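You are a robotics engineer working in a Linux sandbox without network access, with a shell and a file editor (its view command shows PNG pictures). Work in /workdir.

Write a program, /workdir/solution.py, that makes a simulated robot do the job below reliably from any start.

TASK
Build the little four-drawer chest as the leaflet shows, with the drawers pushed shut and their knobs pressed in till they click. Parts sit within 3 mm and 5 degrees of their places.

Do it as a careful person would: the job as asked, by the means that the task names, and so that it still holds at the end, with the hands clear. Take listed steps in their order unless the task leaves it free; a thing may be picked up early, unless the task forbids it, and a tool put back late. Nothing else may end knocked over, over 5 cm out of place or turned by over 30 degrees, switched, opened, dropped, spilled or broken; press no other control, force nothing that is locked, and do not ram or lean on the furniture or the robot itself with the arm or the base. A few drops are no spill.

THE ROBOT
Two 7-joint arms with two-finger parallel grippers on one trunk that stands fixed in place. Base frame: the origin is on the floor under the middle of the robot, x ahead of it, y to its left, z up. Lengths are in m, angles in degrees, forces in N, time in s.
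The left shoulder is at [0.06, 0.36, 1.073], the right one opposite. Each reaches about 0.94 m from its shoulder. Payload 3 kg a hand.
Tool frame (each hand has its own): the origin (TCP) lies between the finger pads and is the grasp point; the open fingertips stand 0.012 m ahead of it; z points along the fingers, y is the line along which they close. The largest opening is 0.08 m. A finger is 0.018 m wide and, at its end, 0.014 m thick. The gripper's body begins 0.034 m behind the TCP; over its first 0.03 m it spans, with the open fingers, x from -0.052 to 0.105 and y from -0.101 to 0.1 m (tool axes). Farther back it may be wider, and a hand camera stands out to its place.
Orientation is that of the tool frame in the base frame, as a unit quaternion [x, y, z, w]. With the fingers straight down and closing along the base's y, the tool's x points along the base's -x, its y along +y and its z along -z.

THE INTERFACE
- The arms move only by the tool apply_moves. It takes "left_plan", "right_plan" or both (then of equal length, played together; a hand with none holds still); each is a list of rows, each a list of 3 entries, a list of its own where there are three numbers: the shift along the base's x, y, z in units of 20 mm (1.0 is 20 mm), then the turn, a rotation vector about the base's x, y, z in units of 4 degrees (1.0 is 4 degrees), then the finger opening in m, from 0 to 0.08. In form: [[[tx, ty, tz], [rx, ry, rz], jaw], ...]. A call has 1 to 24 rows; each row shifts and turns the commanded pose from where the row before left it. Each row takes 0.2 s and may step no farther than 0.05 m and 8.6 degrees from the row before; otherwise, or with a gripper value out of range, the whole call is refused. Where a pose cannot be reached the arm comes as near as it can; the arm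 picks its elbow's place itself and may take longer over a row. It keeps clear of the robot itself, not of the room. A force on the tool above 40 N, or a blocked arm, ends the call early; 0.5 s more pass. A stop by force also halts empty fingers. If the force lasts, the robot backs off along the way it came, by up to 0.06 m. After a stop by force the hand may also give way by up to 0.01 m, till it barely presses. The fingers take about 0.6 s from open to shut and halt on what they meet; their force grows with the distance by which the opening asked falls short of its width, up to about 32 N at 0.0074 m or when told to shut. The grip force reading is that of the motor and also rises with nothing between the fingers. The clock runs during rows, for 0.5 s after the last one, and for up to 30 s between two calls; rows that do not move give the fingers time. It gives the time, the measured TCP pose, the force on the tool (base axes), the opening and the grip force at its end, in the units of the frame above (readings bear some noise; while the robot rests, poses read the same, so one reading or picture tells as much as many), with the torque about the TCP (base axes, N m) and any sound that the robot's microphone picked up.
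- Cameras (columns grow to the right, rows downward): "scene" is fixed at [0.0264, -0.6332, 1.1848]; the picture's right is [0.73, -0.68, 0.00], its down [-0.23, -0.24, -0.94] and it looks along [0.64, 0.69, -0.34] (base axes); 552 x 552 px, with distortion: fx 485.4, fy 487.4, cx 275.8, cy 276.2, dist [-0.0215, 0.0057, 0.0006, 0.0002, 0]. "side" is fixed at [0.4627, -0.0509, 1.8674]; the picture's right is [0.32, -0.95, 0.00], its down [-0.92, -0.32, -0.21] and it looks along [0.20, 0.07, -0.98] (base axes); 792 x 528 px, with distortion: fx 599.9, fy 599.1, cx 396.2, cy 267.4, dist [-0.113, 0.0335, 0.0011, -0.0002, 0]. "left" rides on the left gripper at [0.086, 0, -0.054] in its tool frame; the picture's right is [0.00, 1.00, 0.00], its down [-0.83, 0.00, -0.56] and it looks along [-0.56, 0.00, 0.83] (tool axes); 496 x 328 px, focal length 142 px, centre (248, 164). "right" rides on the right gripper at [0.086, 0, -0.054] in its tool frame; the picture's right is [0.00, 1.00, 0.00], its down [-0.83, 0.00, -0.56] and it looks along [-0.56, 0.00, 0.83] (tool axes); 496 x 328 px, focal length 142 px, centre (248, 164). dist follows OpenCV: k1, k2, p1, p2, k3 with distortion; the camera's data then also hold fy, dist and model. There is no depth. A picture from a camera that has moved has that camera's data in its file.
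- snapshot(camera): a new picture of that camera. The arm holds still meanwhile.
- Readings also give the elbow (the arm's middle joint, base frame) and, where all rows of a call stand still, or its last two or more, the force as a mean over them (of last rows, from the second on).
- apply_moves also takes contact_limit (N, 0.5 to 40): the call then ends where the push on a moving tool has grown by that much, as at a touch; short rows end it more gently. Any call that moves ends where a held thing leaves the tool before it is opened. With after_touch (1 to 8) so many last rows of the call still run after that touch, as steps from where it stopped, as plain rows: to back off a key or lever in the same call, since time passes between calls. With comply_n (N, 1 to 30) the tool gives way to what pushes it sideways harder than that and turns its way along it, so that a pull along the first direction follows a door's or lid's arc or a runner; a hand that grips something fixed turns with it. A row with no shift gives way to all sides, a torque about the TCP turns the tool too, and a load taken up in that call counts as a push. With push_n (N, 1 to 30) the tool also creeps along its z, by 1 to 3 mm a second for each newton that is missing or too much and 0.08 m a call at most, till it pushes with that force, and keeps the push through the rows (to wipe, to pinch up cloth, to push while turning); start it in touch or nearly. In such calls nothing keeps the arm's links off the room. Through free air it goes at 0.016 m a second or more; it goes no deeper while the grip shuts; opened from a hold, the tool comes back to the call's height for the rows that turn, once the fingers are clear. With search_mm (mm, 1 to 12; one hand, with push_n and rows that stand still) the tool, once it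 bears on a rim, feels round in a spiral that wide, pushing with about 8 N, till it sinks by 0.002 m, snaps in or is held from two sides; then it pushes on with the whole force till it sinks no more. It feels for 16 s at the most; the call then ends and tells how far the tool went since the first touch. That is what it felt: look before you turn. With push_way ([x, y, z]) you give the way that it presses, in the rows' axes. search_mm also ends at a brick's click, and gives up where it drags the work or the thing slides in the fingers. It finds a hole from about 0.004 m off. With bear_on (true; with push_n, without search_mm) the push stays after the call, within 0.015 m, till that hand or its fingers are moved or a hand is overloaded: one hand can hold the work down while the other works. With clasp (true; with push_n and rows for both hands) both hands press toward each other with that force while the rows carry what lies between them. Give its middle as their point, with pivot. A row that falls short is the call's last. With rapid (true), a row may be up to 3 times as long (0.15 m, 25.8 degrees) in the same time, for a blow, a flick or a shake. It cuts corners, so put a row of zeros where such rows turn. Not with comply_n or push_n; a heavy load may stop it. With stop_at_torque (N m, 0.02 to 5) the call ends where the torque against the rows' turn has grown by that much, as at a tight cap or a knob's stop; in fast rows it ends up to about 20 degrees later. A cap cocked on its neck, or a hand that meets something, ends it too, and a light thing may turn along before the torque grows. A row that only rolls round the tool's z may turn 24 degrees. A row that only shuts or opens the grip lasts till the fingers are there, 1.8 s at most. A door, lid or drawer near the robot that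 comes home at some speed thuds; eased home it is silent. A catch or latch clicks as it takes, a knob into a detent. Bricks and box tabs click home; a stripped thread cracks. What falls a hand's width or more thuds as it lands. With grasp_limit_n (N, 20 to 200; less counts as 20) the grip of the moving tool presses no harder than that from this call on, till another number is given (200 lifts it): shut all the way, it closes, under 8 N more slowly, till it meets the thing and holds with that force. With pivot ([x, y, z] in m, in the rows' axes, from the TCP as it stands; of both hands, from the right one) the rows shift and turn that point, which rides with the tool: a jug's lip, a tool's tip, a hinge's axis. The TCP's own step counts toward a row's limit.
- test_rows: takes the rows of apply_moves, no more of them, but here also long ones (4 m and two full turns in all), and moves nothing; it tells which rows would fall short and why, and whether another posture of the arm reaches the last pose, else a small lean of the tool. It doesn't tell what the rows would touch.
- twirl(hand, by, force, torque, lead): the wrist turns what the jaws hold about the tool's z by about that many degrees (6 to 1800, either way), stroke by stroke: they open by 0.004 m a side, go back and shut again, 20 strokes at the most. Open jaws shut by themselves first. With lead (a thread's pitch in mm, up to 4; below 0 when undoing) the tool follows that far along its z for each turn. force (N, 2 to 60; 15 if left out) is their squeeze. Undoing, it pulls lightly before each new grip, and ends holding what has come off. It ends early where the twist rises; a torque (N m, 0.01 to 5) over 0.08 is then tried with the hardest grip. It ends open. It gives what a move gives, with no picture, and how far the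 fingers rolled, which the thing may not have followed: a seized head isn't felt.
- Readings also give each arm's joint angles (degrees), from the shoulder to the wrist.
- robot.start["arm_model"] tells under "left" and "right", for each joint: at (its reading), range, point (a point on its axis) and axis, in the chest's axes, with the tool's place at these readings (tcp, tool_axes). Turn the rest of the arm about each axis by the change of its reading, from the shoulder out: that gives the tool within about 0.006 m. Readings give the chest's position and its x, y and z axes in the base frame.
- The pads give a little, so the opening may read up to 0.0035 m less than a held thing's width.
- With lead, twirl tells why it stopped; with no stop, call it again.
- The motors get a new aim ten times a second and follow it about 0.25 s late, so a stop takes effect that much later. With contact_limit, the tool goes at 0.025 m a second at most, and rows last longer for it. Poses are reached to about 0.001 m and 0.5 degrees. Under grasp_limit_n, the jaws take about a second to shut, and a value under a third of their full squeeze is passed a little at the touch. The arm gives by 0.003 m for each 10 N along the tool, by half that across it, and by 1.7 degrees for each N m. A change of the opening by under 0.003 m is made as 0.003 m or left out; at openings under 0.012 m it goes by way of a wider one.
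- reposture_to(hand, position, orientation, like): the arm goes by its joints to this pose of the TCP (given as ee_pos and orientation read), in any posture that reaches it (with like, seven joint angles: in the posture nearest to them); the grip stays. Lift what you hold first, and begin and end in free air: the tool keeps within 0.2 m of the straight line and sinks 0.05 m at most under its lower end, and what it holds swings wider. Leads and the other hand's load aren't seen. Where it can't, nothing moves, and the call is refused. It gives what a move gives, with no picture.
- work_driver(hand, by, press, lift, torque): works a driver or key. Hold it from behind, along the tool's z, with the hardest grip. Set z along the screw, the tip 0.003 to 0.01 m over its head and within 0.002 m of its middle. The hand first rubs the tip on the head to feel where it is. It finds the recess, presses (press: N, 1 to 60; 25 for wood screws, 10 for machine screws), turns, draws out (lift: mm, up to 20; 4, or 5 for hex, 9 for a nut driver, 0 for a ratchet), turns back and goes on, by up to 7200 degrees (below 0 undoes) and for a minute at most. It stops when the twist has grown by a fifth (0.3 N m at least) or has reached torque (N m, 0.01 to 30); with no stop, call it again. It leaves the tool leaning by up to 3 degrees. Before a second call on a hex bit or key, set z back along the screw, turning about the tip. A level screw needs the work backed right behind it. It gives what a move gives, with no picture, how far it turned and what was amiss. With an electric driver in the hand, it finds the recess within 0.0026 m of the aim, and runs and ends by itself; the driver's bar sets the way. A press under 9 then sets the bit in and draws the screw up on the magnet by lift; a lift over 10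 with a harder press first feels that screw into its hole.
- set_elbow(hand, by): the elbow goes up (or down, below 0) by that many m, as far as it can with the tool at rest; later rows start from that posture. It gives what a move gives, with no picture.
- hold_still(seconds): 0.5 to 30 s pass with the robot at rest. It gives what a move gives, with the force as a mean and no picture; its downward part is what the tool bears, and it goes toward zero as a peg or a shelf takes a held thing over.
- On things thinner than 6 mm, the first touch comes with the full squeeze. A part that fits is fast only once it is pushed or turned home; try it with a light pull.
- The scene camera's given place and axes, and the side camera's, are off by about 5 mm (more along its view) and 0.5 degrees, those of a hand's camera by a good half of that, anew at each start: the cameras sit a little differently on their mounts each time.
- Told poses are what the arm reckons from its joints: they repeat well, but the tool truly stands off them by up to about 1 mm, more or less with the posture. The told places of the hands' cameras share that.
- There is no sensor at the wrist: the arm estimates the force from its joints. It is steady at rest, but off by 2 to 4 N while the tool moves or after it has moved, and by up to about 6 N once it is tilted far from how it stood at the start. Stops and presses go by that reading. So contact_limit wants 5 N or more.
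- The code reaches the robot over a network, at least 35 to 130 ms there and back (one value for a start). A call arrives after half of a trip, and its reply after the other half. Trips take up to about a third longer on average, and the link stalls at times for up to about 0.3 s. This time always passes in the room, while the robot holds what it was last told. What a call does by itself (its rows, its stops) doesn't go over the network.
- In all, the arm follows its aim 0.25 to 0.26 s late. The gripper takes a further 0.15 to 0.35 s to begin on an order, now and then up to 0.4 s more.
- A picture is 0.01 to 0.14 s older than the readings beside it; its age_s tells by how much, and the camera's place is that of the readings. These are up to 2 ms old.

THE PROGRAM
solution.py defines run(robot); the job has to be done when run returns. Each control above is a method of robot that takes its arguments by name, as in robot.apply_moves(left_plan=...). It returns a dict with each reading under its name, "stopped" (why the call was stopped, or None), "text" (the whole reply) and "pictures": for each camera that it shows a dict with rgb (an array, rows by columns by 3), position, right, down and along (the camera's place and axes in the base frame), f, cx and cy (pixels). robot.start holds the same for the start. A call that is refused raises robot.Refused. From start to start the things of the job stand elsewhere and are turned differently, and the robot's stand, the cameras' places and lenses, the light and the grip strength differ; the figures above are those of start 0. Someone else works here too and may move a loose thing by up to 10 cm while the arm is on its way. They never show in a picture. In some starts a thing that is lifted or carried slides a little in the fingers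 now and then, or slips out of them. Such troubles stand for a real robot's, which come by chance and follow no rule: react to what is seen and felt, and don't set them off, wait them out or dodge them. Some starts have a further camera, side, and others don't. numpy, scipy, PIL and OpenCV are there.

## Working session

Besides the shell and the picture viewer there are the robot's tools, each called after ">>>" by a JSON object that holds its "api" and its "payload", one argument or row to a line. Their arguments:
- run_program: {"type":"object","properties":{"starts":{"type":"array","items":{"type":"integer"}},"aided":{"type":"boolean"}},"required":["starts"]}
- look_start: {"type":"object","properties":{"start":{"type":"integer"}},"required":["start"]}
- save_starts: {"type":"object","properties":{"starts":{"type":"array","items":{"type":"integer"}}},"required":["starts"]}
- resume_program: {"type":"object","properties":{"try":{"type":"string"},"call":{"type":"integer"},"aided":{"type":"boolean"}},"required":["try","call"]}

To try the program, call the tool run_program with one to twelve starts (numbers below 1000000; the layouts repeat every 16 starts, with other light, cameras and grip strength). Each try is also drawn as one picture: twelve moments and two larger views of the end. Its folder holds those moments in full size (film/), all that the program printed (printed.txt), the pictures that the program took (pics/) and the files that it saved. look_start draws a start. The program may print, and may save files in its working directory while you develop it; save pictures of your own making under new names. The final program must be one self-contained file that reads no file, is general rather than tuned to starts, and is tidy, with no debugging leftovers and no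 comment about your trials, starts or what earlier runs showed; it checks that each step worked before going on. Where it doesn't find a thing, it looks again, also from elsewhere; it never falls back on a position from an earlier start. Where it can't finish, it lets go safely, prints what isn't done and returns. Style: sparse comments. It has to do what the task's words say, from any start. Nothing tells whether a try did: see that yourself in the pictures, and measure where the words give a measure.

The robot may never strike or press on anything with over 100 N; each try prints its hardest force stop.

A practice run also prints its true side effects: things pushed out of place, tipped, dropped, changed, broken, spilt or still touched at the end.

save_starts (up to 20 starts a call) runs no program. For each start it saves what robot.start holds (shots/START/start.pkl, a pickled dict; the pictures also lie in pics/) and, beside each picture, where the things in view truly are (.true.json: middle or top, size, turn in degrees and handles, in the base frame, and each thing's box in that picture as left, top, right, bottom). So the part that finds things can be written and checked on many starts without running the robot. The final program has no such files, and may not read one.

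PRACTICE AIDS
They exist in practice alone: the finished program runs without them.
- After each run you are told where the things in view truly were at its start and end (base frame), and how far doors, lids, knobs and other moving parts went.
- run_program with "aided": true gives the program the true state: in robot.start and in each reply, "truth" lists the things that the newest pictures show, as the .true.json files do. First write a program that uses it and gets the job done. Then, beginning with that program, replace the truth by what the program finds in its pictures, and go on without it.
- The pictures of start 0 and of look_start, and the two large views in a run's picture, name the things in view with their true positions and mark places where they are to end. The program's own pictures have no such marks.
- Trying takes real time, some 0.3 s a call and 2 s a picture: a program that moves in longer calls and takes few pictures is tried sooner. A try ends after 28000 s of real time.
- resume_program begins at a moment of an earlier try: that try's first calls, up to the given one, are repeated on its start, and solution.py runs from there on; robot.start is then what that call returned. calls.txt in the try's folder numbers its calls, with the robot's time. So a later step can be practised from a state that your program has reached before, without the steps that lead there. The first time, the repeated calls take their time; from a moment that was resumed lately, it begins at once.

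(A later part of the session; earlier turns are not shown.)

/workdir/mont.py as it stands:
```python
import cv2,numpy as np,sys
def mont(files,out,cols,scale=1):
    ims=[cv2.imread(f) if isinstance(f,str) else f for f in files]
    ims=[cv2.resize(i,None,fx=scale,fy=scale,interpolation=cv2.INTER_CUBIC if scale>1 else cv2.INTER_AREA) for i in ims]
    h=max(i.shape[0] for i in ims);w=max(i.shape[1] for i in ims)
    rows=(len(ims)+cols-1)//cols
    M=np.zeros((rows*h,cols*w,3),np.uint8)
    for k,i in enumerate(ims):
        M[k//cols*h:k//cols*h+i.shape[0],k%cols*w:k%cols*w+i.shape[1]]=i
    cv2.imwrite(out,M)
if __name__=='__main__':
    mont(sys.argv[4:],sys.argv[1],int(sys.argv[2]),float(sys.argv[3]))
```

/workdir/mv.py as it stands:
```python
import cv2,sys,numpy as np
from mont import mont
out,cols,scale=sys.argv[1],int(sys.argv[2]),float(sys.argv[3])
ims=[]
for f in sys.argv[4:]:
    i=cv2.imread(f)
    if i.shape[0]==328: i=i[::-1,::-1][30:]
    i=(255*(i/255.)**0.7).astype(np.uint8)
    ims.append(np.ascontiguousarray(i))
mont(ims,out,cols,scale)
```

```bash
cd /workdir; head -36 runs/009_start7/printed.txt | cut -c1-260; python3 mv.py v/a.png 3 1.25 $(ls runs/009_start7/pics/*_left.png | sed -n '6,14p')
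```

```text
eye [-0.15613487 -1.23745581  1.71591545 -4.6437529  -2.31898737 -1.62120199]
right side panel [680.6 295.3 749.8] r[ -0.    0.  -89.8] 0.9427480916030534
gripped [680.5 295.5 840.5] r[-179.7   -0.2  180. ] F [-2.2  0.6 -0.7] M [-0.13 -0.27  0.01] w 0.012 
 in hand [ 0.  0. 90.] r[180.   0. -90.] [-0.5  0.4 90.7] r[-179.8   -0.3  -90.2]
lifted [680.5 295.5 874.8] r[-179.7   -0.2  180. ] F [ 0.   1.2 -1.8] M [-0.22 -0.04 -0.01] w 0.012 
 seen [ 0.6  0.3 90.1] r[-179.9   -0.2  -89.9] 0.8716814159292036 226 [[0.31154012 0.19565255 0.25861072 1.84322284 4.85007481 1.90753347]]
 seen [ 0.4  0.2 90.2] r[-179.7   -0.2  -89.9] 0.87 [693.1  44.8 740.6] r[  0.    0.  -88.1] 0.84
 seen [ 0.  -0.  90.2] r[-179.6   -0.1  -89.9] 0.94 [693.1  44.6 740.7] r[  0.    0.  -88.1] 0.86
 rel [0.1 0.2 2.6] r[ 0.1  0.2 -0.1]
down [699.4 -22.7 845.5] r[ 179.9   -0.2 -178.1] F [-1.5  2.  -0.1] M [-0.04 -0.17 -0.02] w 0.012 stopped in row 8 (left hand): the force on the tool changed by as much as was asked; the commanded pose now lies on the row's line, as far along as the tool got
 rel [-0.   0.6 -7.4] r[ 0.2  0.2 -0.1]
push [699.4 -22.9 845.4] r[-179.8   -0.1 -178.1] F [-7.3  4.7 18.7] M [ 0.14 -0.01  0.11] w 0.012 
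 rel [ 0.7  0.8 -7.5] r[ 0.3 -0.2 -0.1]
   truth [('chest ', [0.693, 0.045, 0.751], -88.0, 0), ('right ', [0.699, -0.019, 0.806], -88.0, 0), ('chest ', [0.872, 0.327, 0.768], 174.0, 0)]
middle panel [677.  360.3 749.4] r[ -0.   -0.  -89.8] 0.807843137254902
gripped [676.7 360.5 840.1] r[-179.8   -0.1 -179.8] F [-1.7 -0.6  2. ] M [ 0.25 -0.11 -0.04] w 0.012 
 in hand [ 0.  0. 90.] r[180.   0. -90.] [-0.5  0.2 90.7] r[-179.9   -0.2  -90. ]
lifted [676.1 360.4 874.8] r[-179.8   -0.1 -179.8] F [-2.1  0.3 -0.4] M [ 0.08 -0.16 -0.11] w 0.012 
 seen [-0.6  0.2 92.4] r[179.    0.1 -90.1] 0.8238095238095238 210 [[0.32161921 0.19960942 0.46628987 1.97347044 4.46944542 2.59697182]]
 seen [-0.7  0.1 92.2] r[178.5  -0.1 -90.1] 0.33 [693.2  45.2 740.5] r[  0.   0. -88.] 0.94
 seen [-0.7  0.3 92.1] r[178.5  -0.2 -89.9] 0.27 [694.1  44.9 740.3] r[ -0.   0. -88.] 0.82
 rel [ 2.5  6.2 20.7] r[ 0.7 -0.6  0. ]
down [692.7  43.1 875. ] r[-179.3    2.2 -177.8] F [-0.2  0.8  3.2] M [-0.05  0.2  -0.03] w 0.0 stops so far: 6, the hardest at 56 N | stopped in row 2 (left hand): the force on the tool changed by as much as was asked; the commanded pose now lies on the row's
 rel [ 2.6  6.2 20.7] r[ 0.7 -0.6  0. ]
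search [696.6  43.8 870.4] r[-179.4    1.6 -177.4] F [-4.7 -0.7  9.5] M [0.   0.3  0.01] w 0.0 the left tool went since the first touch: [0.0039, 0.0008, -0.0048] | stops so far: 6, the hardest at 56 N
 rel [ 1.9  9.2 16.1] r[ 0.1 -0.4  0.5]
push [696.7  42.  870.3] r[-179.4    1.6 -177.4] F [-7.9 -0.4 19.4] M [0.15 0.35 0.06] w 0.0 stops so far: 6, the hardest at 56 N
 rel [ 3.7  9.3 16. ] r[ 0.1 -0.4  0.5]
   truth [('chest ', [0.694, 0.045, 0.751], -88.0, 0), ('middle', [0.69, 0.049, 0.806], -88.0, 5), ('chest ', [0.872, 0.327, 0.768], 174.0, 0)]
left side panel [681.4 425.2 749. ] r[ -0.    0.  -89.7] 0.8220640569395018
gripped [681.5 425.1 839.3] r[ 179.8   -0.1 -179.8] F [-0.1  0.8  0.3] M [-0.11  0.18 -0.05] w 0.012 
 in hand [ 0.  0. 90.] r[180.   0. -90.] [-0.  -0.2 90.3] r[-179.9    0.2  -90.1]
lifted [681.  425.4 873.7] r[ 179.8   -0.1 -179.8] F [-1.7  0.3 -1.4] M [-0.1  -0.14  0.03] w 0.012 
 seen [-0.1 -0.1 89.2] r[-179.4   -0.   -89.8] 0.7174887892376681 223 [[0.67879632 0.21866108 0.23164968 2.09983637 4.87669757 2.3871933 ]]
 seen [ 0.9 -0.1 89. ] r[-179.6   -0.   -89.8] 0.86 [694.1  44.7 740.3] r[  0.    0.  -87.8] 0.76
 seen [ 0.6 -0.2 89. ] r[-179.6    0.   -89.8] 0.82 [694.3  44.7 740.3] r[  0.   0. -88.] 0.73
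```

View /workdir/v/a.png

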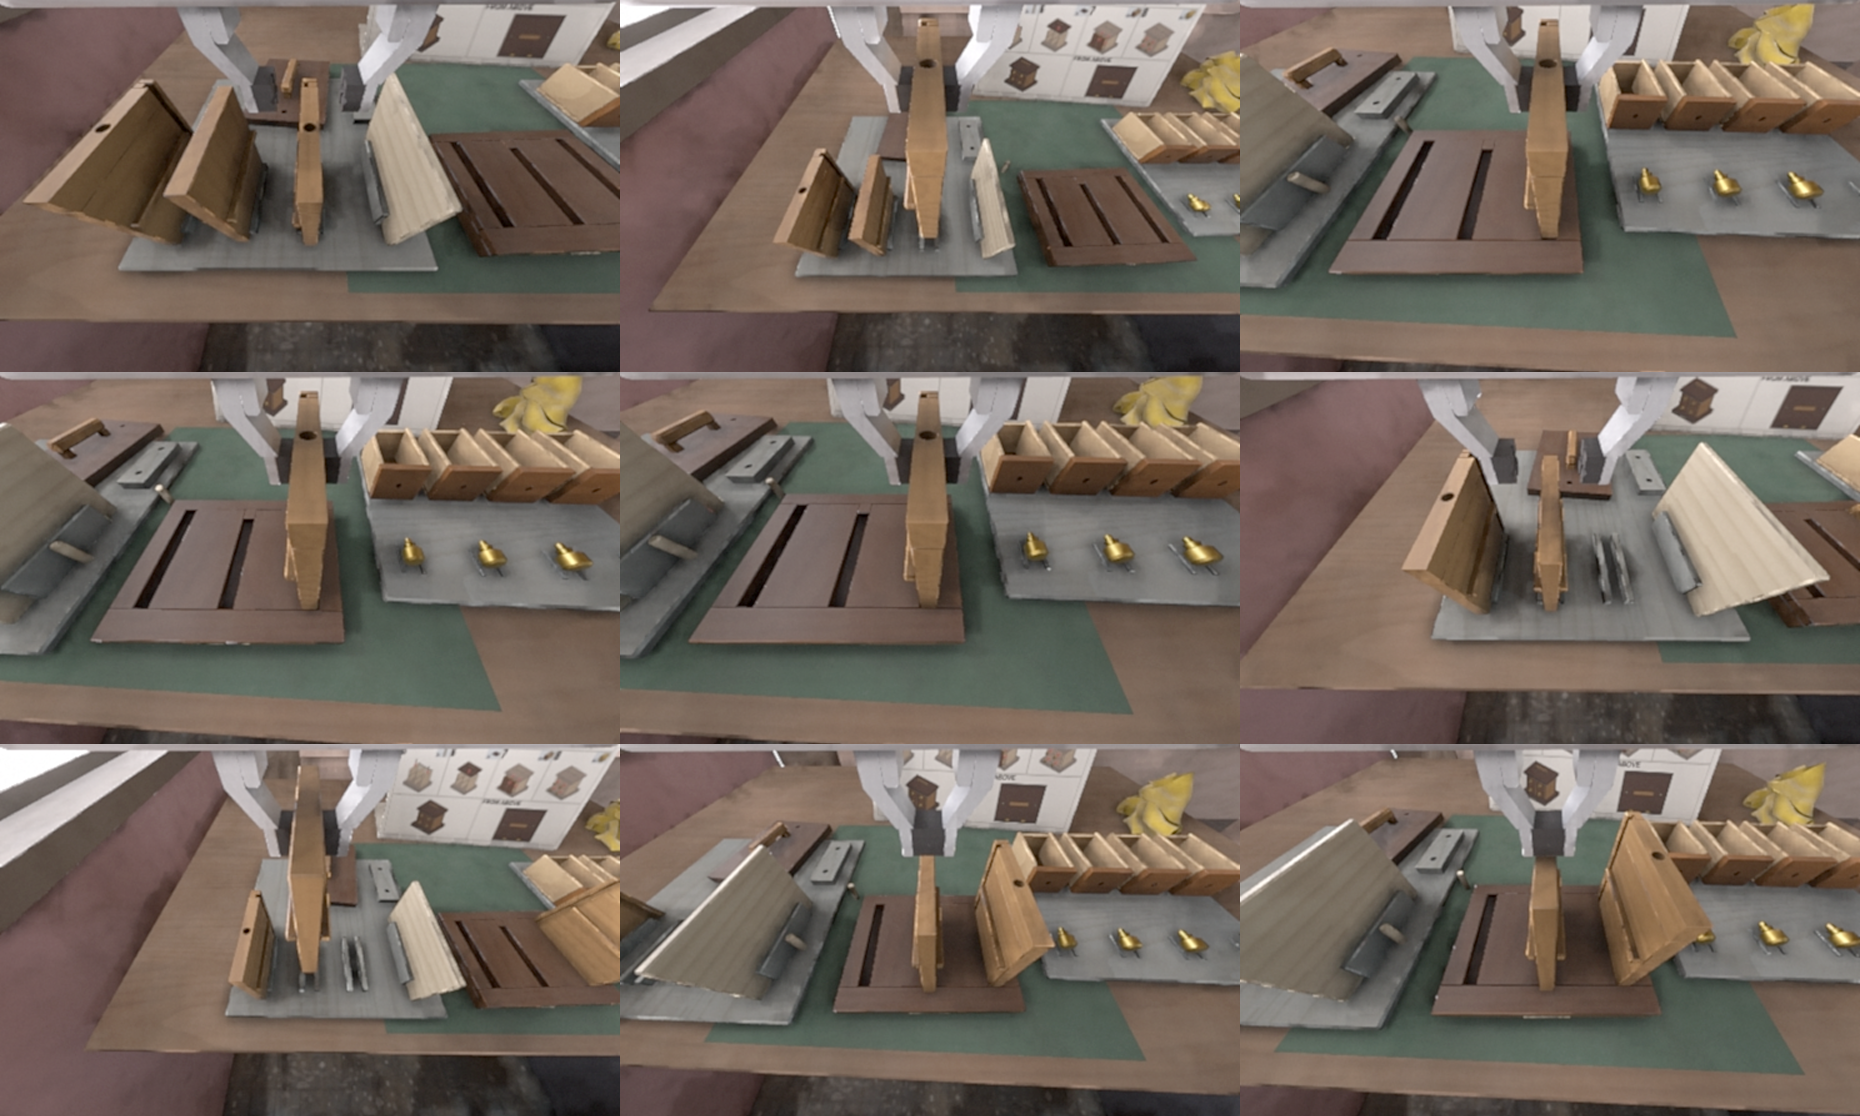

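```bash
cd /workdir; ls; wc -l src/*.py *.py
```

```text
build.py
collect1.py
devlib.py
dv.py
e1.py
e2.py
lib.py
mont.py
mv.py
pics
runs
shots
solution.py
src
start0
t1.py
t2.py
t3.py
t4.py
tab.py
v
   73 src/a_base.py
   87 src/b_shapes.py
   20 src/c_parts.py
  170 src/d_vision.py
   45 src/e_kin.py
  123 src/f_arm.py
    7 build.py
   49 collect1.py
   17 devlib.py
   21 dv.py
   30 e1.py
   45 e2.py
   57 lib.py
   12 mont.py
   10 mv.py
  581 solution.py
   15 t1.py
   33 t2.py
   13 t3.py
   21 t4.py
   10 tab.py
 1439 total
```

```bash
cd /workdir; cat src/a_base.py src/b_shapes.py src/c_parts.py
```

```text
"""Builds the four-drawer chest. Parts are found by fitting their edges to the hand cameras' pictures."""
import itertools

import cv2
import numpy as np
from scipy import ndimage
from scipy.spatial import cKDTree
from scipy.spatial.transform import Rotation

MM = 0.001
UP = np.array([0.0, 0.0, 1.0])
HANDS = ("left", "right")


# ---------------------------------------------------------------- frames

def frame(p=(0, 0, 0), R=None):
    T = np.eye(4)
    T[:3, 3] = p
    if R is not None:
        T[:3, :3] = R
    return T


def mm(x, y, z):
    return frame(np.array([x, y, z]) * MM)


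def turn(axis, degrees):
    return frame(R=Rotation.from_euler(axis, degrees, degrees=True).as_matrix())


def inv(T):
    return frame(-T[:3, :3].T @ T[:3, 3], T[:3, :3].T)


def move(T, points):
    return np.asarray(points) @ T[:3, :3].T + T[:3, 3]


def shifted(T, d):
    return frame(d) @ T


def nudged(T, step):
    """T shifted by step[:3] and turned about its own origin by step[3:], in its parent's axes."""
    return frame(T[:3, 3] + step[:3], Rotation.from_rotvec(step[3:]).as_matrix() @ T[:3, :3])


def between(A, B):
    return np.r_[B[:3, 3] - A[:3, 3], Rotation.from_matrix(B[:3, :3] @ A[:3, :3].T).as_rotvec()]


def apart(A, B):
    d = between(A, B)
    return np.linalg.norm(d[:3]), np.degrees(np.linalg.norm(d[3:]))


def yaw_of(T):
    return np.degrees(np.arctan2(T[1, 0], T[0, 0]))


def flat(x, y, z, yaw):
    return frame((x, y, z)) @ turn("z", yaw)


def wrap(degrees):
    return (degrees + 180) % 360 - 180


def unit(v):
    return v / np.maximum(np.linalg.norm(v, axis=-1, keepdims=True), 1e-12)


# ---------------------------------------------------------------- shapes

class Shape:
    """Boxes (x0, x1, y0, y1, z0, z1); rods and hole rims (axis, centre, radius[, half length]). In mm."""

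    def __init__(self, boxes=(), rods=(), holes=(), step=2.0):
        self.boxes = np.array(boxes, float).reshape(-1, 3, 2) * MM
        self.rods = [(a, np.array(c) * MM, r * MM, h * MM) for a, c, r, h in rods]
        lines = self._box_edges(step * MM)
        for axis, centre, radius, half in self.rods:
            for sign in (-1, 1):
                end = np.eye(3)[axis] * sign
                lines.append(self._ring(axis, centre + end * half, radius, end, 1))
        for axis, centre, radius in holes:
            centre, side = np.array(centre) * MM, np.eye(3)[axis]
            out = -side if self.holds(centre[None] + side * 2e-4)[0] else side
            lines.append(self._ring(axis, centre, radius * MM, out, 0))
        self.points, self.tangents, self.outward = (np.vstack([l[i] for l in lines]) for i in range(3))
        self.line = np.concatenate([np.full(len(l[0]), i) for i, l in enumerate(lines)])
        self.low, self.high = self.points.min(0), self.points.max(0)

    @staticmethod
    def _ring(axis, centre, radius, end, bulge):
        a = np.linspace(0, 2 * np.pi, 24, endpoint=False)[:, None]
        u, v = np.eye(3)[(axis + 1) % 3], np.eye(3)[(axis + 2) % 3]
        radial = np.cos(a) * u + np.sin(a) * v
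        return centre + radius * radial, np.cos(a) * v - np.sin(a) * u, end + bulge * radial

    def _box_edges(self, step):
        spans = {}
        for box, axis in itertools.product(self.boxes, range(3)):
            for a, b in itertools.product(box[(axis + 1) % 3], box[(axis + 2) % 3]):
                spans.setdefault((axis, round(a, 6), round(b, 6)), []).extend(box[axis])
        lines = []
        for (axis, a, b), ends in spans.items():
            t, u, v = np.eye(3)[[axis, (axis + 1) % 3, (axis + 2) % 3]]
            count = max(1, int(round((max(ends) - min(ends)) / step)))
            along = min(ends) + (np.arange(count) + 0.503) / count * (max(ends) - min(ends))
            points = along[:, None] * t + a * u + b * v
            corners = np.array([u + v, u - v, v - u, -u - v])
            filled = np.array([self.holds(points + 5e-5 * c) for c in corners]).T
            keep = filled.sum(1) % 2 == 1
            if keep.any():
                lines.append((points[keep], np.tile(t, (keep.sum(), 1)), -(filled @ corners)[keep]))
        return lines

    def holds(self, points):
        p = points[:, None]
        return ((p > self.boxes[..., 0]) & (p < self.boxes[..., 1])).all(2).any(1)

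    def outline(self, eye):
        """Edge samples as seen from eye: the fixed ones and the rods' two sides."""
        parts = [(self.points, self.tangents, self.outward, self.line)]
        for i, (axis, centre, radius, half) in enumerate(self.rods):
            t = np.eye(3)[axis]
            across = (eye - centre) * (1 - t)
            lean = min(radius / np.linalg.norm(across), 1.0)
            along = np.linspace(-half, half, max(3, int(2 * half / MM)))[1:-1, None] * t
            for sign in (-1, 1):
                out = lean * unit(across) + sign * np.sqrt(1 - lean ** 2) * np.cross(t, unit(across))
                parts.append((centre + radius * out + along, np.tile(t, (len(along), 1)),
                              np.tile(out, (len(along), 1)), np.full(len(along), 900 + 2 * i + (sign > 0))))
        return [np.concatenate(column) for column in zip(*parts)]

    def hides(self, eye, points):
        hidden = boxes_hide(self.boxes, eye, points)
        for axis, centre, radius, half in self.rods:
            side = np.arange(3) != axis
            o, d = eye - centre, points - eye + 1e-12
            a, b = (d[:, side] ** 2).sum(1), d[:, side] @ o[side]
            root = np.sqrt(np.maximum(b * b - a * (o[side] @ o[side] - radius ** 2), 0))
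            caps = (np.array([[-half], [half]]) - o[axis]) / d[:, axis]
            near, far = np.maximum((-b - root) / a, caps.min(0)), np.minimum((root - b) / a, caps.max(0))
            hidden |= (near < far) & (near < 1) & (far > 0)
        return hidden


def boxes_hide(boxes, eye, points):
    t = (boxes[None] - eye[:, None]) / (points - eye + 1e-12)[:, None, :, None]
    near, far = np.minimum(t[..., 0], t[..., 1]).max(2), np.maximum(t[..., 0], t[..., 1]).min(2)
    return ((near < far) & (near < 1) & (far > 0)).any(1)


def mirrored(boxes):
    return [(-b[1], -b[0]) + tuple(b[2:]) for b in boxes]


# Parts in their own axes: x to the right as seen from the chest's front, y to the back, z up from the foot.
PITCH = 67.3
SLOT_WALLS = [(6.25, PITCH - 6.25, -50.25, 56.25, 11, 22), (PITCH + 6.25, 92, -50.25, 56.25, 11, 22)]
PLINTH = Shape([(-92, 92, -72, 72, 0, 11), (-92, 92, -72, -50.25, 11, 22), (-92, 92, 56.25, 72, 11, 22),
                (-6.25, 6.25, 43.25, 56.25, 11, 22)] + SLOT_WALLS + mirrored(SLOT_WALLS))
SIDE_BOXES = [(-6, 6, -53, 41, 0, 104), (-6, 1, 41, 47.6, 0, 104), (-6, 6, 47.6, 53, 0, 104), (6, 12, -53, 40, 56, 60)]
LEFT_SIDE = Shape(SIDE_BOXES, holes=[(2, (0, -3, 104), 4.25)])
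RIGHT_SIDE = Shape(mirrored(SIDE_BOXES), holes=[(2, (0, -3, 104), 4.25)])
MIDDLE = Shape([(-6, 6, -46.5, 46.5, 0, 104), (-12, 12, -46.5, 46.5, 56, 60)])
BACK = Shape([(-65.5, 65.5, -3, 3, 0, 95.5)])
DOWEL = Shape(rods=[(2, (0, 0, 15), 4, 15)])
TOP = Shape([(-86, 86, -60, 60, 0, 12), (-36, 36, -6, 6, 26, 38)],
            holes=[(2, (-PITCH, 0, 12), 4.25), (2, (PITCH, 0, 12), 4.25)])
DRAWER = Shape([(-27, 27, -46.5, -37.5, 0, 43.5), (-27, -22, -37.5, 46.5, 0, 43.5), (22, 27, -37.5, 46.5, 0, 43.5),
                (-22, 22, 41.5, 46.5, 0, 43.5), (-22, 22, -37.5, 41.5, 0, 4)], holes=[(1, (0, -46.5, 22), 3.2)])
KNOB = Shape(rods=[(1, (0, -6.7, 0), 9, 6), (1, (0, 2.3, 0), 5, 3), (1, (0, 9, 0), 3, 3.7)])
RACK = Shape([(-145, 145, -155, 155, 0, 9)], step=4)
BOARD = Shape([(-140, 140, -125, 125, 0, 9)], step=4)
```

```bash
cd /workdir; cat src/d_vision.py src/e_kin.py src/f_arm.py
```

```text
# ---------------------------------------------------------------- vision

MOUNT = frame((0.086, 0, -0.054), np.array([[0, 1, 0], [-0.8269, 0, -0.5624], [-0.5624, 0, 0.8269]]).T)
BODY_ROW = 268


class Thing:
    """A part and its pose: in the base frame, or in the tool frame of the hand that holds it."""

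    def __init__(self, name, shape, pose=None):
        self.name, self.shape, self.pose, self.hand = name, shape, pose, None
        self.match = 0.0


class Eye:
    """A hand's camera; its mount is refined from what it sees."""

    def __init__(self, hand):
        self.hand, self.pose = hand, MOUNT.copy()


class View:
    def __init__(self, picture, eye, jaw, other_tool=None):
        self.eye, self.jaw = eye, jaw
        self.rgb = np.asarray(picture["rgb"], np.float32)
        self.rgb = self.rgb * (100 / max(self.rgb[:BODY_ROW].mean(), 20)) ** 0.5
        axes = np.array([picture[k] for k in ("right", "down", "along")]).T
        self.tool = frame(picture["position"], Rotation.from_matrix(axes).as_matrix()) @ inv(MOUNT)
        self.tools = {hand: self.tool if hand == eye.hand else other_tool for hand in HANDS}
        self.f, self.centre = picture["f"], np.array([picture["cx"], picture["cy"]]) - 0.5
        j = jaw / 2 / MM
        finger = [(-10.5, 10.5, j, j + 16, -12, 13), (-12, 12, j + 2, j + 29, -60, -9)]
        self.fingers = np.array(finger + [(a, b, -d, -c, e, f) for a, b, c, d, e, f in finger]).reshape(-1, 3, 2) * MM

    @property
    def camera(self):
        return self.tool @ self.eye.pose

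    def parent(self, thing):
        return self.tools[thing.hand] if thing.hand else np.eye(4)

    def placed(self, thing):
        return self.parent(thing) @ thing.pose

    def project(self, points):
        c = move(inv(self.camera), points)
        return c[..., :2] / np.maximum(c[..., 2:], 1e-3) * self.f + self.centre

    def onto_level(self, pixels, z):
        pixels = np.atleast_2d(pixels)
        rays = np.c_[(pixels - self.centre) / self.f, np.ones(len(pixels))] @ self.camera[:3, :3].T
        origin = self.camera[:3, 3]
        return origin + rays * (z - origin[2]) / np.minimum(rays[:, 2:], -1e-3)

    def sees(self, points, things=(), border=4):
        u, v = self.project(points).T
        seen = (u > border) & (u < self.rgb.shape[1] - 1 - border) & (v > border) & (v < BODY_ROW)
        origin = self.camera[:3, 3]
        seen[seen] = ~boxes_hide(self.fingers, self.eye.pose[:3, 3], move(inv(self.tool), points[seen]))
        for thing in things:
            if thing.pose is None or not seen.any():
                continue
            back = inv(self.placed(thing))
            eye, local = move(back, origin), move(back, points[seen])
            bounds = np.c_[thing.shape.low, thing.shape.high][None]
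            hidden = boxes_hide(bounds, eye, local)
            if hidden.any():
                hidden[hidden] = thing.shape.hides(eye, local[hidden])
                seen[seen] = ~hidden
        return seen

    def sample(self, pixels, image=None):
        pixels = pixels.astype(np.float32)
        return cv2.remap(self.rgb if image is None else image, pixels[..., 0], pixels[..., 1], cv2.INTER_CUBIC,
                         borderMode=cv2.BORDER_REPLICATE)

    def edges(self, thing, scene=(), crowd=2.0):
        """The visible edge samples of a thing: own points, pixels, pixel normals and line numbers."""
        T = self.placed(thing)
        points, tangents, outward, line = thing.shape.outline(move(inv(T), self.camera[:3, 3]))
        keep = self.sees(move(T, points + 1e-4 * outward), [thing] + [s for s in scene if s is not thing])
        points, tangents, line = points[keep], tangents[keep], line[keep]
        pixels = self.project(move(T, points))
        step = self.project(move(T, points + MM * tangents)) - pixels
        normals = unit(step)[:, ::-1] * [1, -1]
        keep = np.linalg.norm(step, axis=1) > 0.1
        if crowd and len(pixels) > 1:
            i, j = cKDTree(pixels).query_pairs(crowd + 1.5, output_type="ndarray").T
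            gap = np.abs(((pixels[i] - pixels[j]) * normals[i]).sum(1))
            clash = (line[i] != line[j]) & (gap < crowd) & (np.abs((normals[i] * normals[j]).sum(1)) > 0.9)
            keep[i[clash]] = keep[j[clash]] = False
        return points[keep], pixels[keep], normals[keep], line[keep]

    def find_edges(self, pixels, normals, line, reach):
        """For each sample, the offset along its normal to the likeliest picture edge, and that edge's strength."""
        offsets = np.arange(-np.ceil(reach) - 1.5, np.ceil(reach) + 1.6, 0.5)
        grid = pixels[:, None] + offsets[None, :, None] * normals[:, None]
        along = normals[:, None, ::-1] * [1, -1]
        profile = sum(self.sample(grid + s * along) for s in (-1, 0, 1)) / 3
        slope = (profile[:, 2:] - profile[:, :-2]) / (0.5 + profile.mean((1, 2), keepdims=True) / 200)
        total, count = slope.copy(), np.ones(len(slope))
        for k in (1, 2):
            same = (line[k:] == line[:-k]) & (np.linalg.norm(pixels[k:] - pixels[:-k], axis=1) < 7)
            for here, there in ((slice(k, None), slice(None, -k)), (slice(None, -k), slice(k, None))):
                total[here] += slope[there] * same[:, None, None]
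                count[here] += same
        size = np.linalg.norm(total, axis=2) / count[:, None]
        before, peak, after = size[:, :-2], size[:, 1:-1], size[:, 2:]
        offsets = offsets[2:-2]
        merit = np.where((peak > before) & (peak >= after), peak ** 0.7 * np.exp(-(offsets / reach) ** 2), 0)
        rows, best = np.arange(len(size)), merit.argmax(1)
        a, b, c = before[rows, best], peak[rows, best], after[rows, best]
        offset = offsets[best] + np.clip(0.25 * (c - a) / np.maximum(2 * b - a - c, 1e-6), -0.25, 0.25)
        return offset, np.where(merit[rows, best] > 0, b, 0)


def sigmas(x, y, z, rx, ry, rz):
    return np.r_[np.array([x, y, z]) * MM, np.radians([rx, ry, rz])]


ON_BENCH = sigmas(20, 20, 0, 0, 0, 10)


def fit(views, free, scene=(), reaches=(5, 3, 2, 1.5, 1.2), fixed=()):
    """Refines the poses of the things and eyes in free ({item: sigmas of its first guess}) from the views' edges."""
    items = list(free)
    things = [t for t in items if isinstance(t, Thing)] + list(fixed)
    scene = list(dict.fromkeys(things + list(scene)))
    first = [item.pose.copy() for item in items]
    spread = np.concatenate([free[item] for item in items])
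    prior = 1 / np.maximum(spread, 1e-8) ** 2
    for reach in reaches:
        found = []
        for view, thing in itertools.product(views, things):
            points, pixels, normals, line = view.edges(thing, scene)
            if len(points):
                offset, strength = view.find_edges(pixels, normals, line, reach)
                spacing = np.linalg.norm(np.gradient(pixels, axis=0), axis=1) if len(pixels) > 1 else 1
                weight = np.clip((strength - 3) / 15, 0, 1) * np.clip(spacing / 3, 0.1, 1)
                found.append((view, thing, points, pixels + offset[:, None] * normals, normals, weight, strength))
        for scale in (reach * 0.6, reach * 0.4, reach * 0.3):
            H = np.diag(prior)
            g = prior * np.concatenate([between(T, item.pose) for T, item in zip(first, items)])
            for view, thing, points, target, normals, weight, _ in found:
                error, blocks = edge_errors(view, thing, points, target, normals)
                J = np.hstack([blocks.get(item, np.zeros((len(error), 6))) for item in items])
                w = weight / (1 + (error / scale) ** 2) ** 2 / 0.7 ** 2
                H += J.T @ (J * w[:, None])
                g += J.T @ (w * error)
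            for item, step in zip(items, np.linalg.solve(H, -g).reshape(-1, 6)):
                item.pose = nudged(item.pose, step)
    for thing in things:
        hits = [(np.abs(edge_errors(*f[:5])[0]) < 0.7) & (f[6] > 6) for f in found if f[1] is thing]
        thing.count = sum(map(len, hits))
        thing.match = np.concatenate(hits).mean() if hits else 0.0
    return np.sqrt(np.diag(np.linalg.inv(H))).reshape(-1, 6)


def edge_errors(view, thing, points, target, normals):
    T, camera = view.placed(thing), view.camera
    world = move(T, points)
    c = move(inv(camera), world)
    ray = c[:, :2] / c[:, 2:]
    error = ((ray * view.f + view.centre - target) * normals).sum(1)
    slope = (np.c_[normals, -(normals * ray).sum(1)] * view.f / c[:, 2:]) @ camera[:3, :3].T
    R, Q = view.parent(thing)[:3, :3], view.tool[:3, :3]
    return error, {thing: np.c_[slope @ R, np.cross(world - T[:3, 3], slope) @ R],
                   view.eye: -np.c_[slope @ Q, np.cross(world - camera[:3, 3], slope) @ Q]}


# ---------------------------------------------------------------- kinematics

class Chain:
    """An arm's joints, from the robot's own arm model."""

    def __init__(self, model, chest):
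        self.points = move(chest, np.array(model["point"]))
        self.axes = unit(np.array(model["axis"])) @ chest[:3, :3].T
        self.zero = np.radians(model["at"])
        self.limits = np.radians(model["range"])
        self.tool = chest @ frame(model["tcp"], Rotation.from_matrix(np.array(model["tool_axes"]).T).as_matrix())
        self.shoulder = self.points[1]
        self.cross = np.array([np.cross(np.eye(3), a) for a in self.axes])

    def forward(self, q):
        """For postures (n, 7) in radians: the tool's axes and place, and each joint's point and axis."""
        R, p = np.tile(np.eye(3), (len(q), 1, 1)), np.zeros((len(q), 3))
        points, axes = [], []
        for point, axis, K, a in zip(self.points, self.axes, self.cross, (q - self.zero).T[..., None, None]):
            points.append(R @ point + p)
            axes.append(R @ axis)
            R = R @ (np.eye(3) + np.sin(a) * K + (1 - np.cos(a)) * (K @ K))
            p = points[-1] - R @ point
        return R @ self.tool[:3, :3], R @ self.tool[:3, 3] + p, np.stack(points, 1), np.stack(axes, 1)

    def solve(self, T, q, rounds=30):
        """Postures near q (n, 7) that reach T, and which of them do."""
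        for _ in range(rounds):
            R, p, points, axes = self.forward(q)
            error = np.c_[T[:3, 3] - p, 0.3 * Rotation.from_matrix(T[:3, :3] @ R.transpose(0, 2, 1)).as_rotvec()]
            size = np.linalg.norm(error, axis=1)
            if size.max() < 3e-4:
                break
            J = np.concatenate([np.cross(axes, p[:, None] - points), 0.3 * axes], 2)
            error *= np.minimum(1, 0.12 / (size + 1e-9))[:, None]
            step = J @ np.linalg.solve(J.transpose(0, 2, 1) @ J + 2e-4 * np.eye(6), error[..., None])
            q = np.clip(q + step[..., 0], *self.limits.T)
        return q, size < 1e-3

    def margin(self, q):
        """Degrees left to the nearest joint limit or to the stretched elbow."""
        return np.degrees(np.minimum(np.minimum(q - self.limits[:, 0], self.limits[:, 1] - q).min(1),
                                     q[:, 3] - np.radians(27)))


# ---------------------------------------------------------------- arms

OPEN = 0.08
DOWN = np.diag([-1.0, 1.0, -1.0, 1.0])


class Trouble(Exception):
    pass


def tool_at(p, heading, tilt=0, flip=False):
    """Fingers down, leaning by tilt toward heading; the camera is behind them, or ahead if flipped."""
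    return frame(p) @ turn("z", heading) @ turn("y", -tilt) @ turn("z", 180 * flip) @ DOWN


def raised(T, dz):
    return shifted(T, UP * dz)


def at_height(T, z):
    return raised(T, z - T[2, 3])


class Arm:
    def __init__(self, robot, hand, state):
        self.robot, self.hand, self.state = robot, hand, state
        chest = frame(state["chest position"], np.array(state["chest axes"]).T)
        self.chain = Chain(state["arm_model"][hand], chest)
        self.eye = Eye(hand)
        self.jaw = OPEN
        self.other = None

    def reading(self, name):
        return np.array(self.state[f"{self.hand}_{name}"])

    @property
    def pose(self):
        return frame(self.reading("ee_pos"), Rotation.from_quat(self.reading("orientation")).as_matrix())

    @property
    def force(self):
        return self.reading("wrist_force")

    @property
    def width(self):
        return float(self.reading("gripper_width"))

    @property
    def joints(self):
        return np.radians(self.reading("joint angles"))

    def call(self, control, **arguments):
        reply = getattr(self.robot, control)(**arguments)
        self.state.update(reply)
        return reply

    def row(self, step):
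        return [[float(v) / 0.02 for v in step[:3]], [float(v) / 4 for v in np.degrees(step[3:])], float(self.jaw)]

    def play(self, steps, **options):
        for i in range(0, len(steps), 24):
            reply = self.call("apply_moves", **{self.hand + "_plan": [self.row(s) for s in steps[i:i + 24]]}, **options)
            if reply["stopped"]:
                break
        return reply

    def steps(self, poses, pace, start=None):
        """Eased steps through the poses, each at most pace long."""
        steps, here = [], self.pose if start is None else start
        for T in poses:
            d = between(here, T)
            size = max(np.linalg.norm(d[:3]) / pace, np.degrees(np.linalg.norm(d[3:])) / 8)
            share = np.ones(max(1, int(np.ceil(size))))
            if len(share) > 1:
                share = np.r_[0.35, share[1:], 0.65, 0.25]
            steps += [d * s for s in share / share.sum()]
            here = T
        return steps

    def go(self, *poses, pace=0.04, jaw=None, **options):
        if jaw is not None:
            self.jaw = jaw
        return self.play(self.steps(poses, pace), **options)

    def shift(self, d, rows=1, **options):
        return self.play([np.r_[np.asarray(d) / rows, 0, 0, 0]] * rows, **options)

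    def rest(self, rows=2, **options):
        return self.play([np.zeros(6)] * rows, **options)

    def settle(self, T, within=0.5 * MM, tries=4):
        for _ in range(tries):
            off, angle = apart(self.pose, T)
            if off < within and angle < 0.3:
                break
            self.play([between(self.pose, T) * 0.8, np.zeros(6)] if off < 0.01 and angle < 5 else self.steps([T], 0.02))

    def grip(self, jaw, **options):
        self.jaw = jaw
        self.rest(1, **options)
        return self.width

    def look(self):
        picture = self.robot.snapshot(camera=self.hand)["pictures"][self.hand]
        return View(picture, self.eye, self.width, self.other.pose)

    def can_follow(self, *poses):
        chain = (self.pose,) + poses
        rows = [self.row(between(A, B)) for A, B in zip(chain, poses)]
        return "fall short" not in self.robot.test_rows(**{self.hand + "_plan": rows})["text"]

    def reposture(self, T, like):
        return self.call("reposture_to", hand=self.hand, position=T[:3, 3].tolist(),
                         orientation=Rotation.from_matrix(T[:3, :3]).as_quat().tolist(), like=np.degrees(like).tolist())


def make_arms(robot):
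    state = dict(robot.start)
    left, right = (Arm(robot, hand, state) for hand in HANDS)
    left.other, right.other = right, left
    return left, right
```

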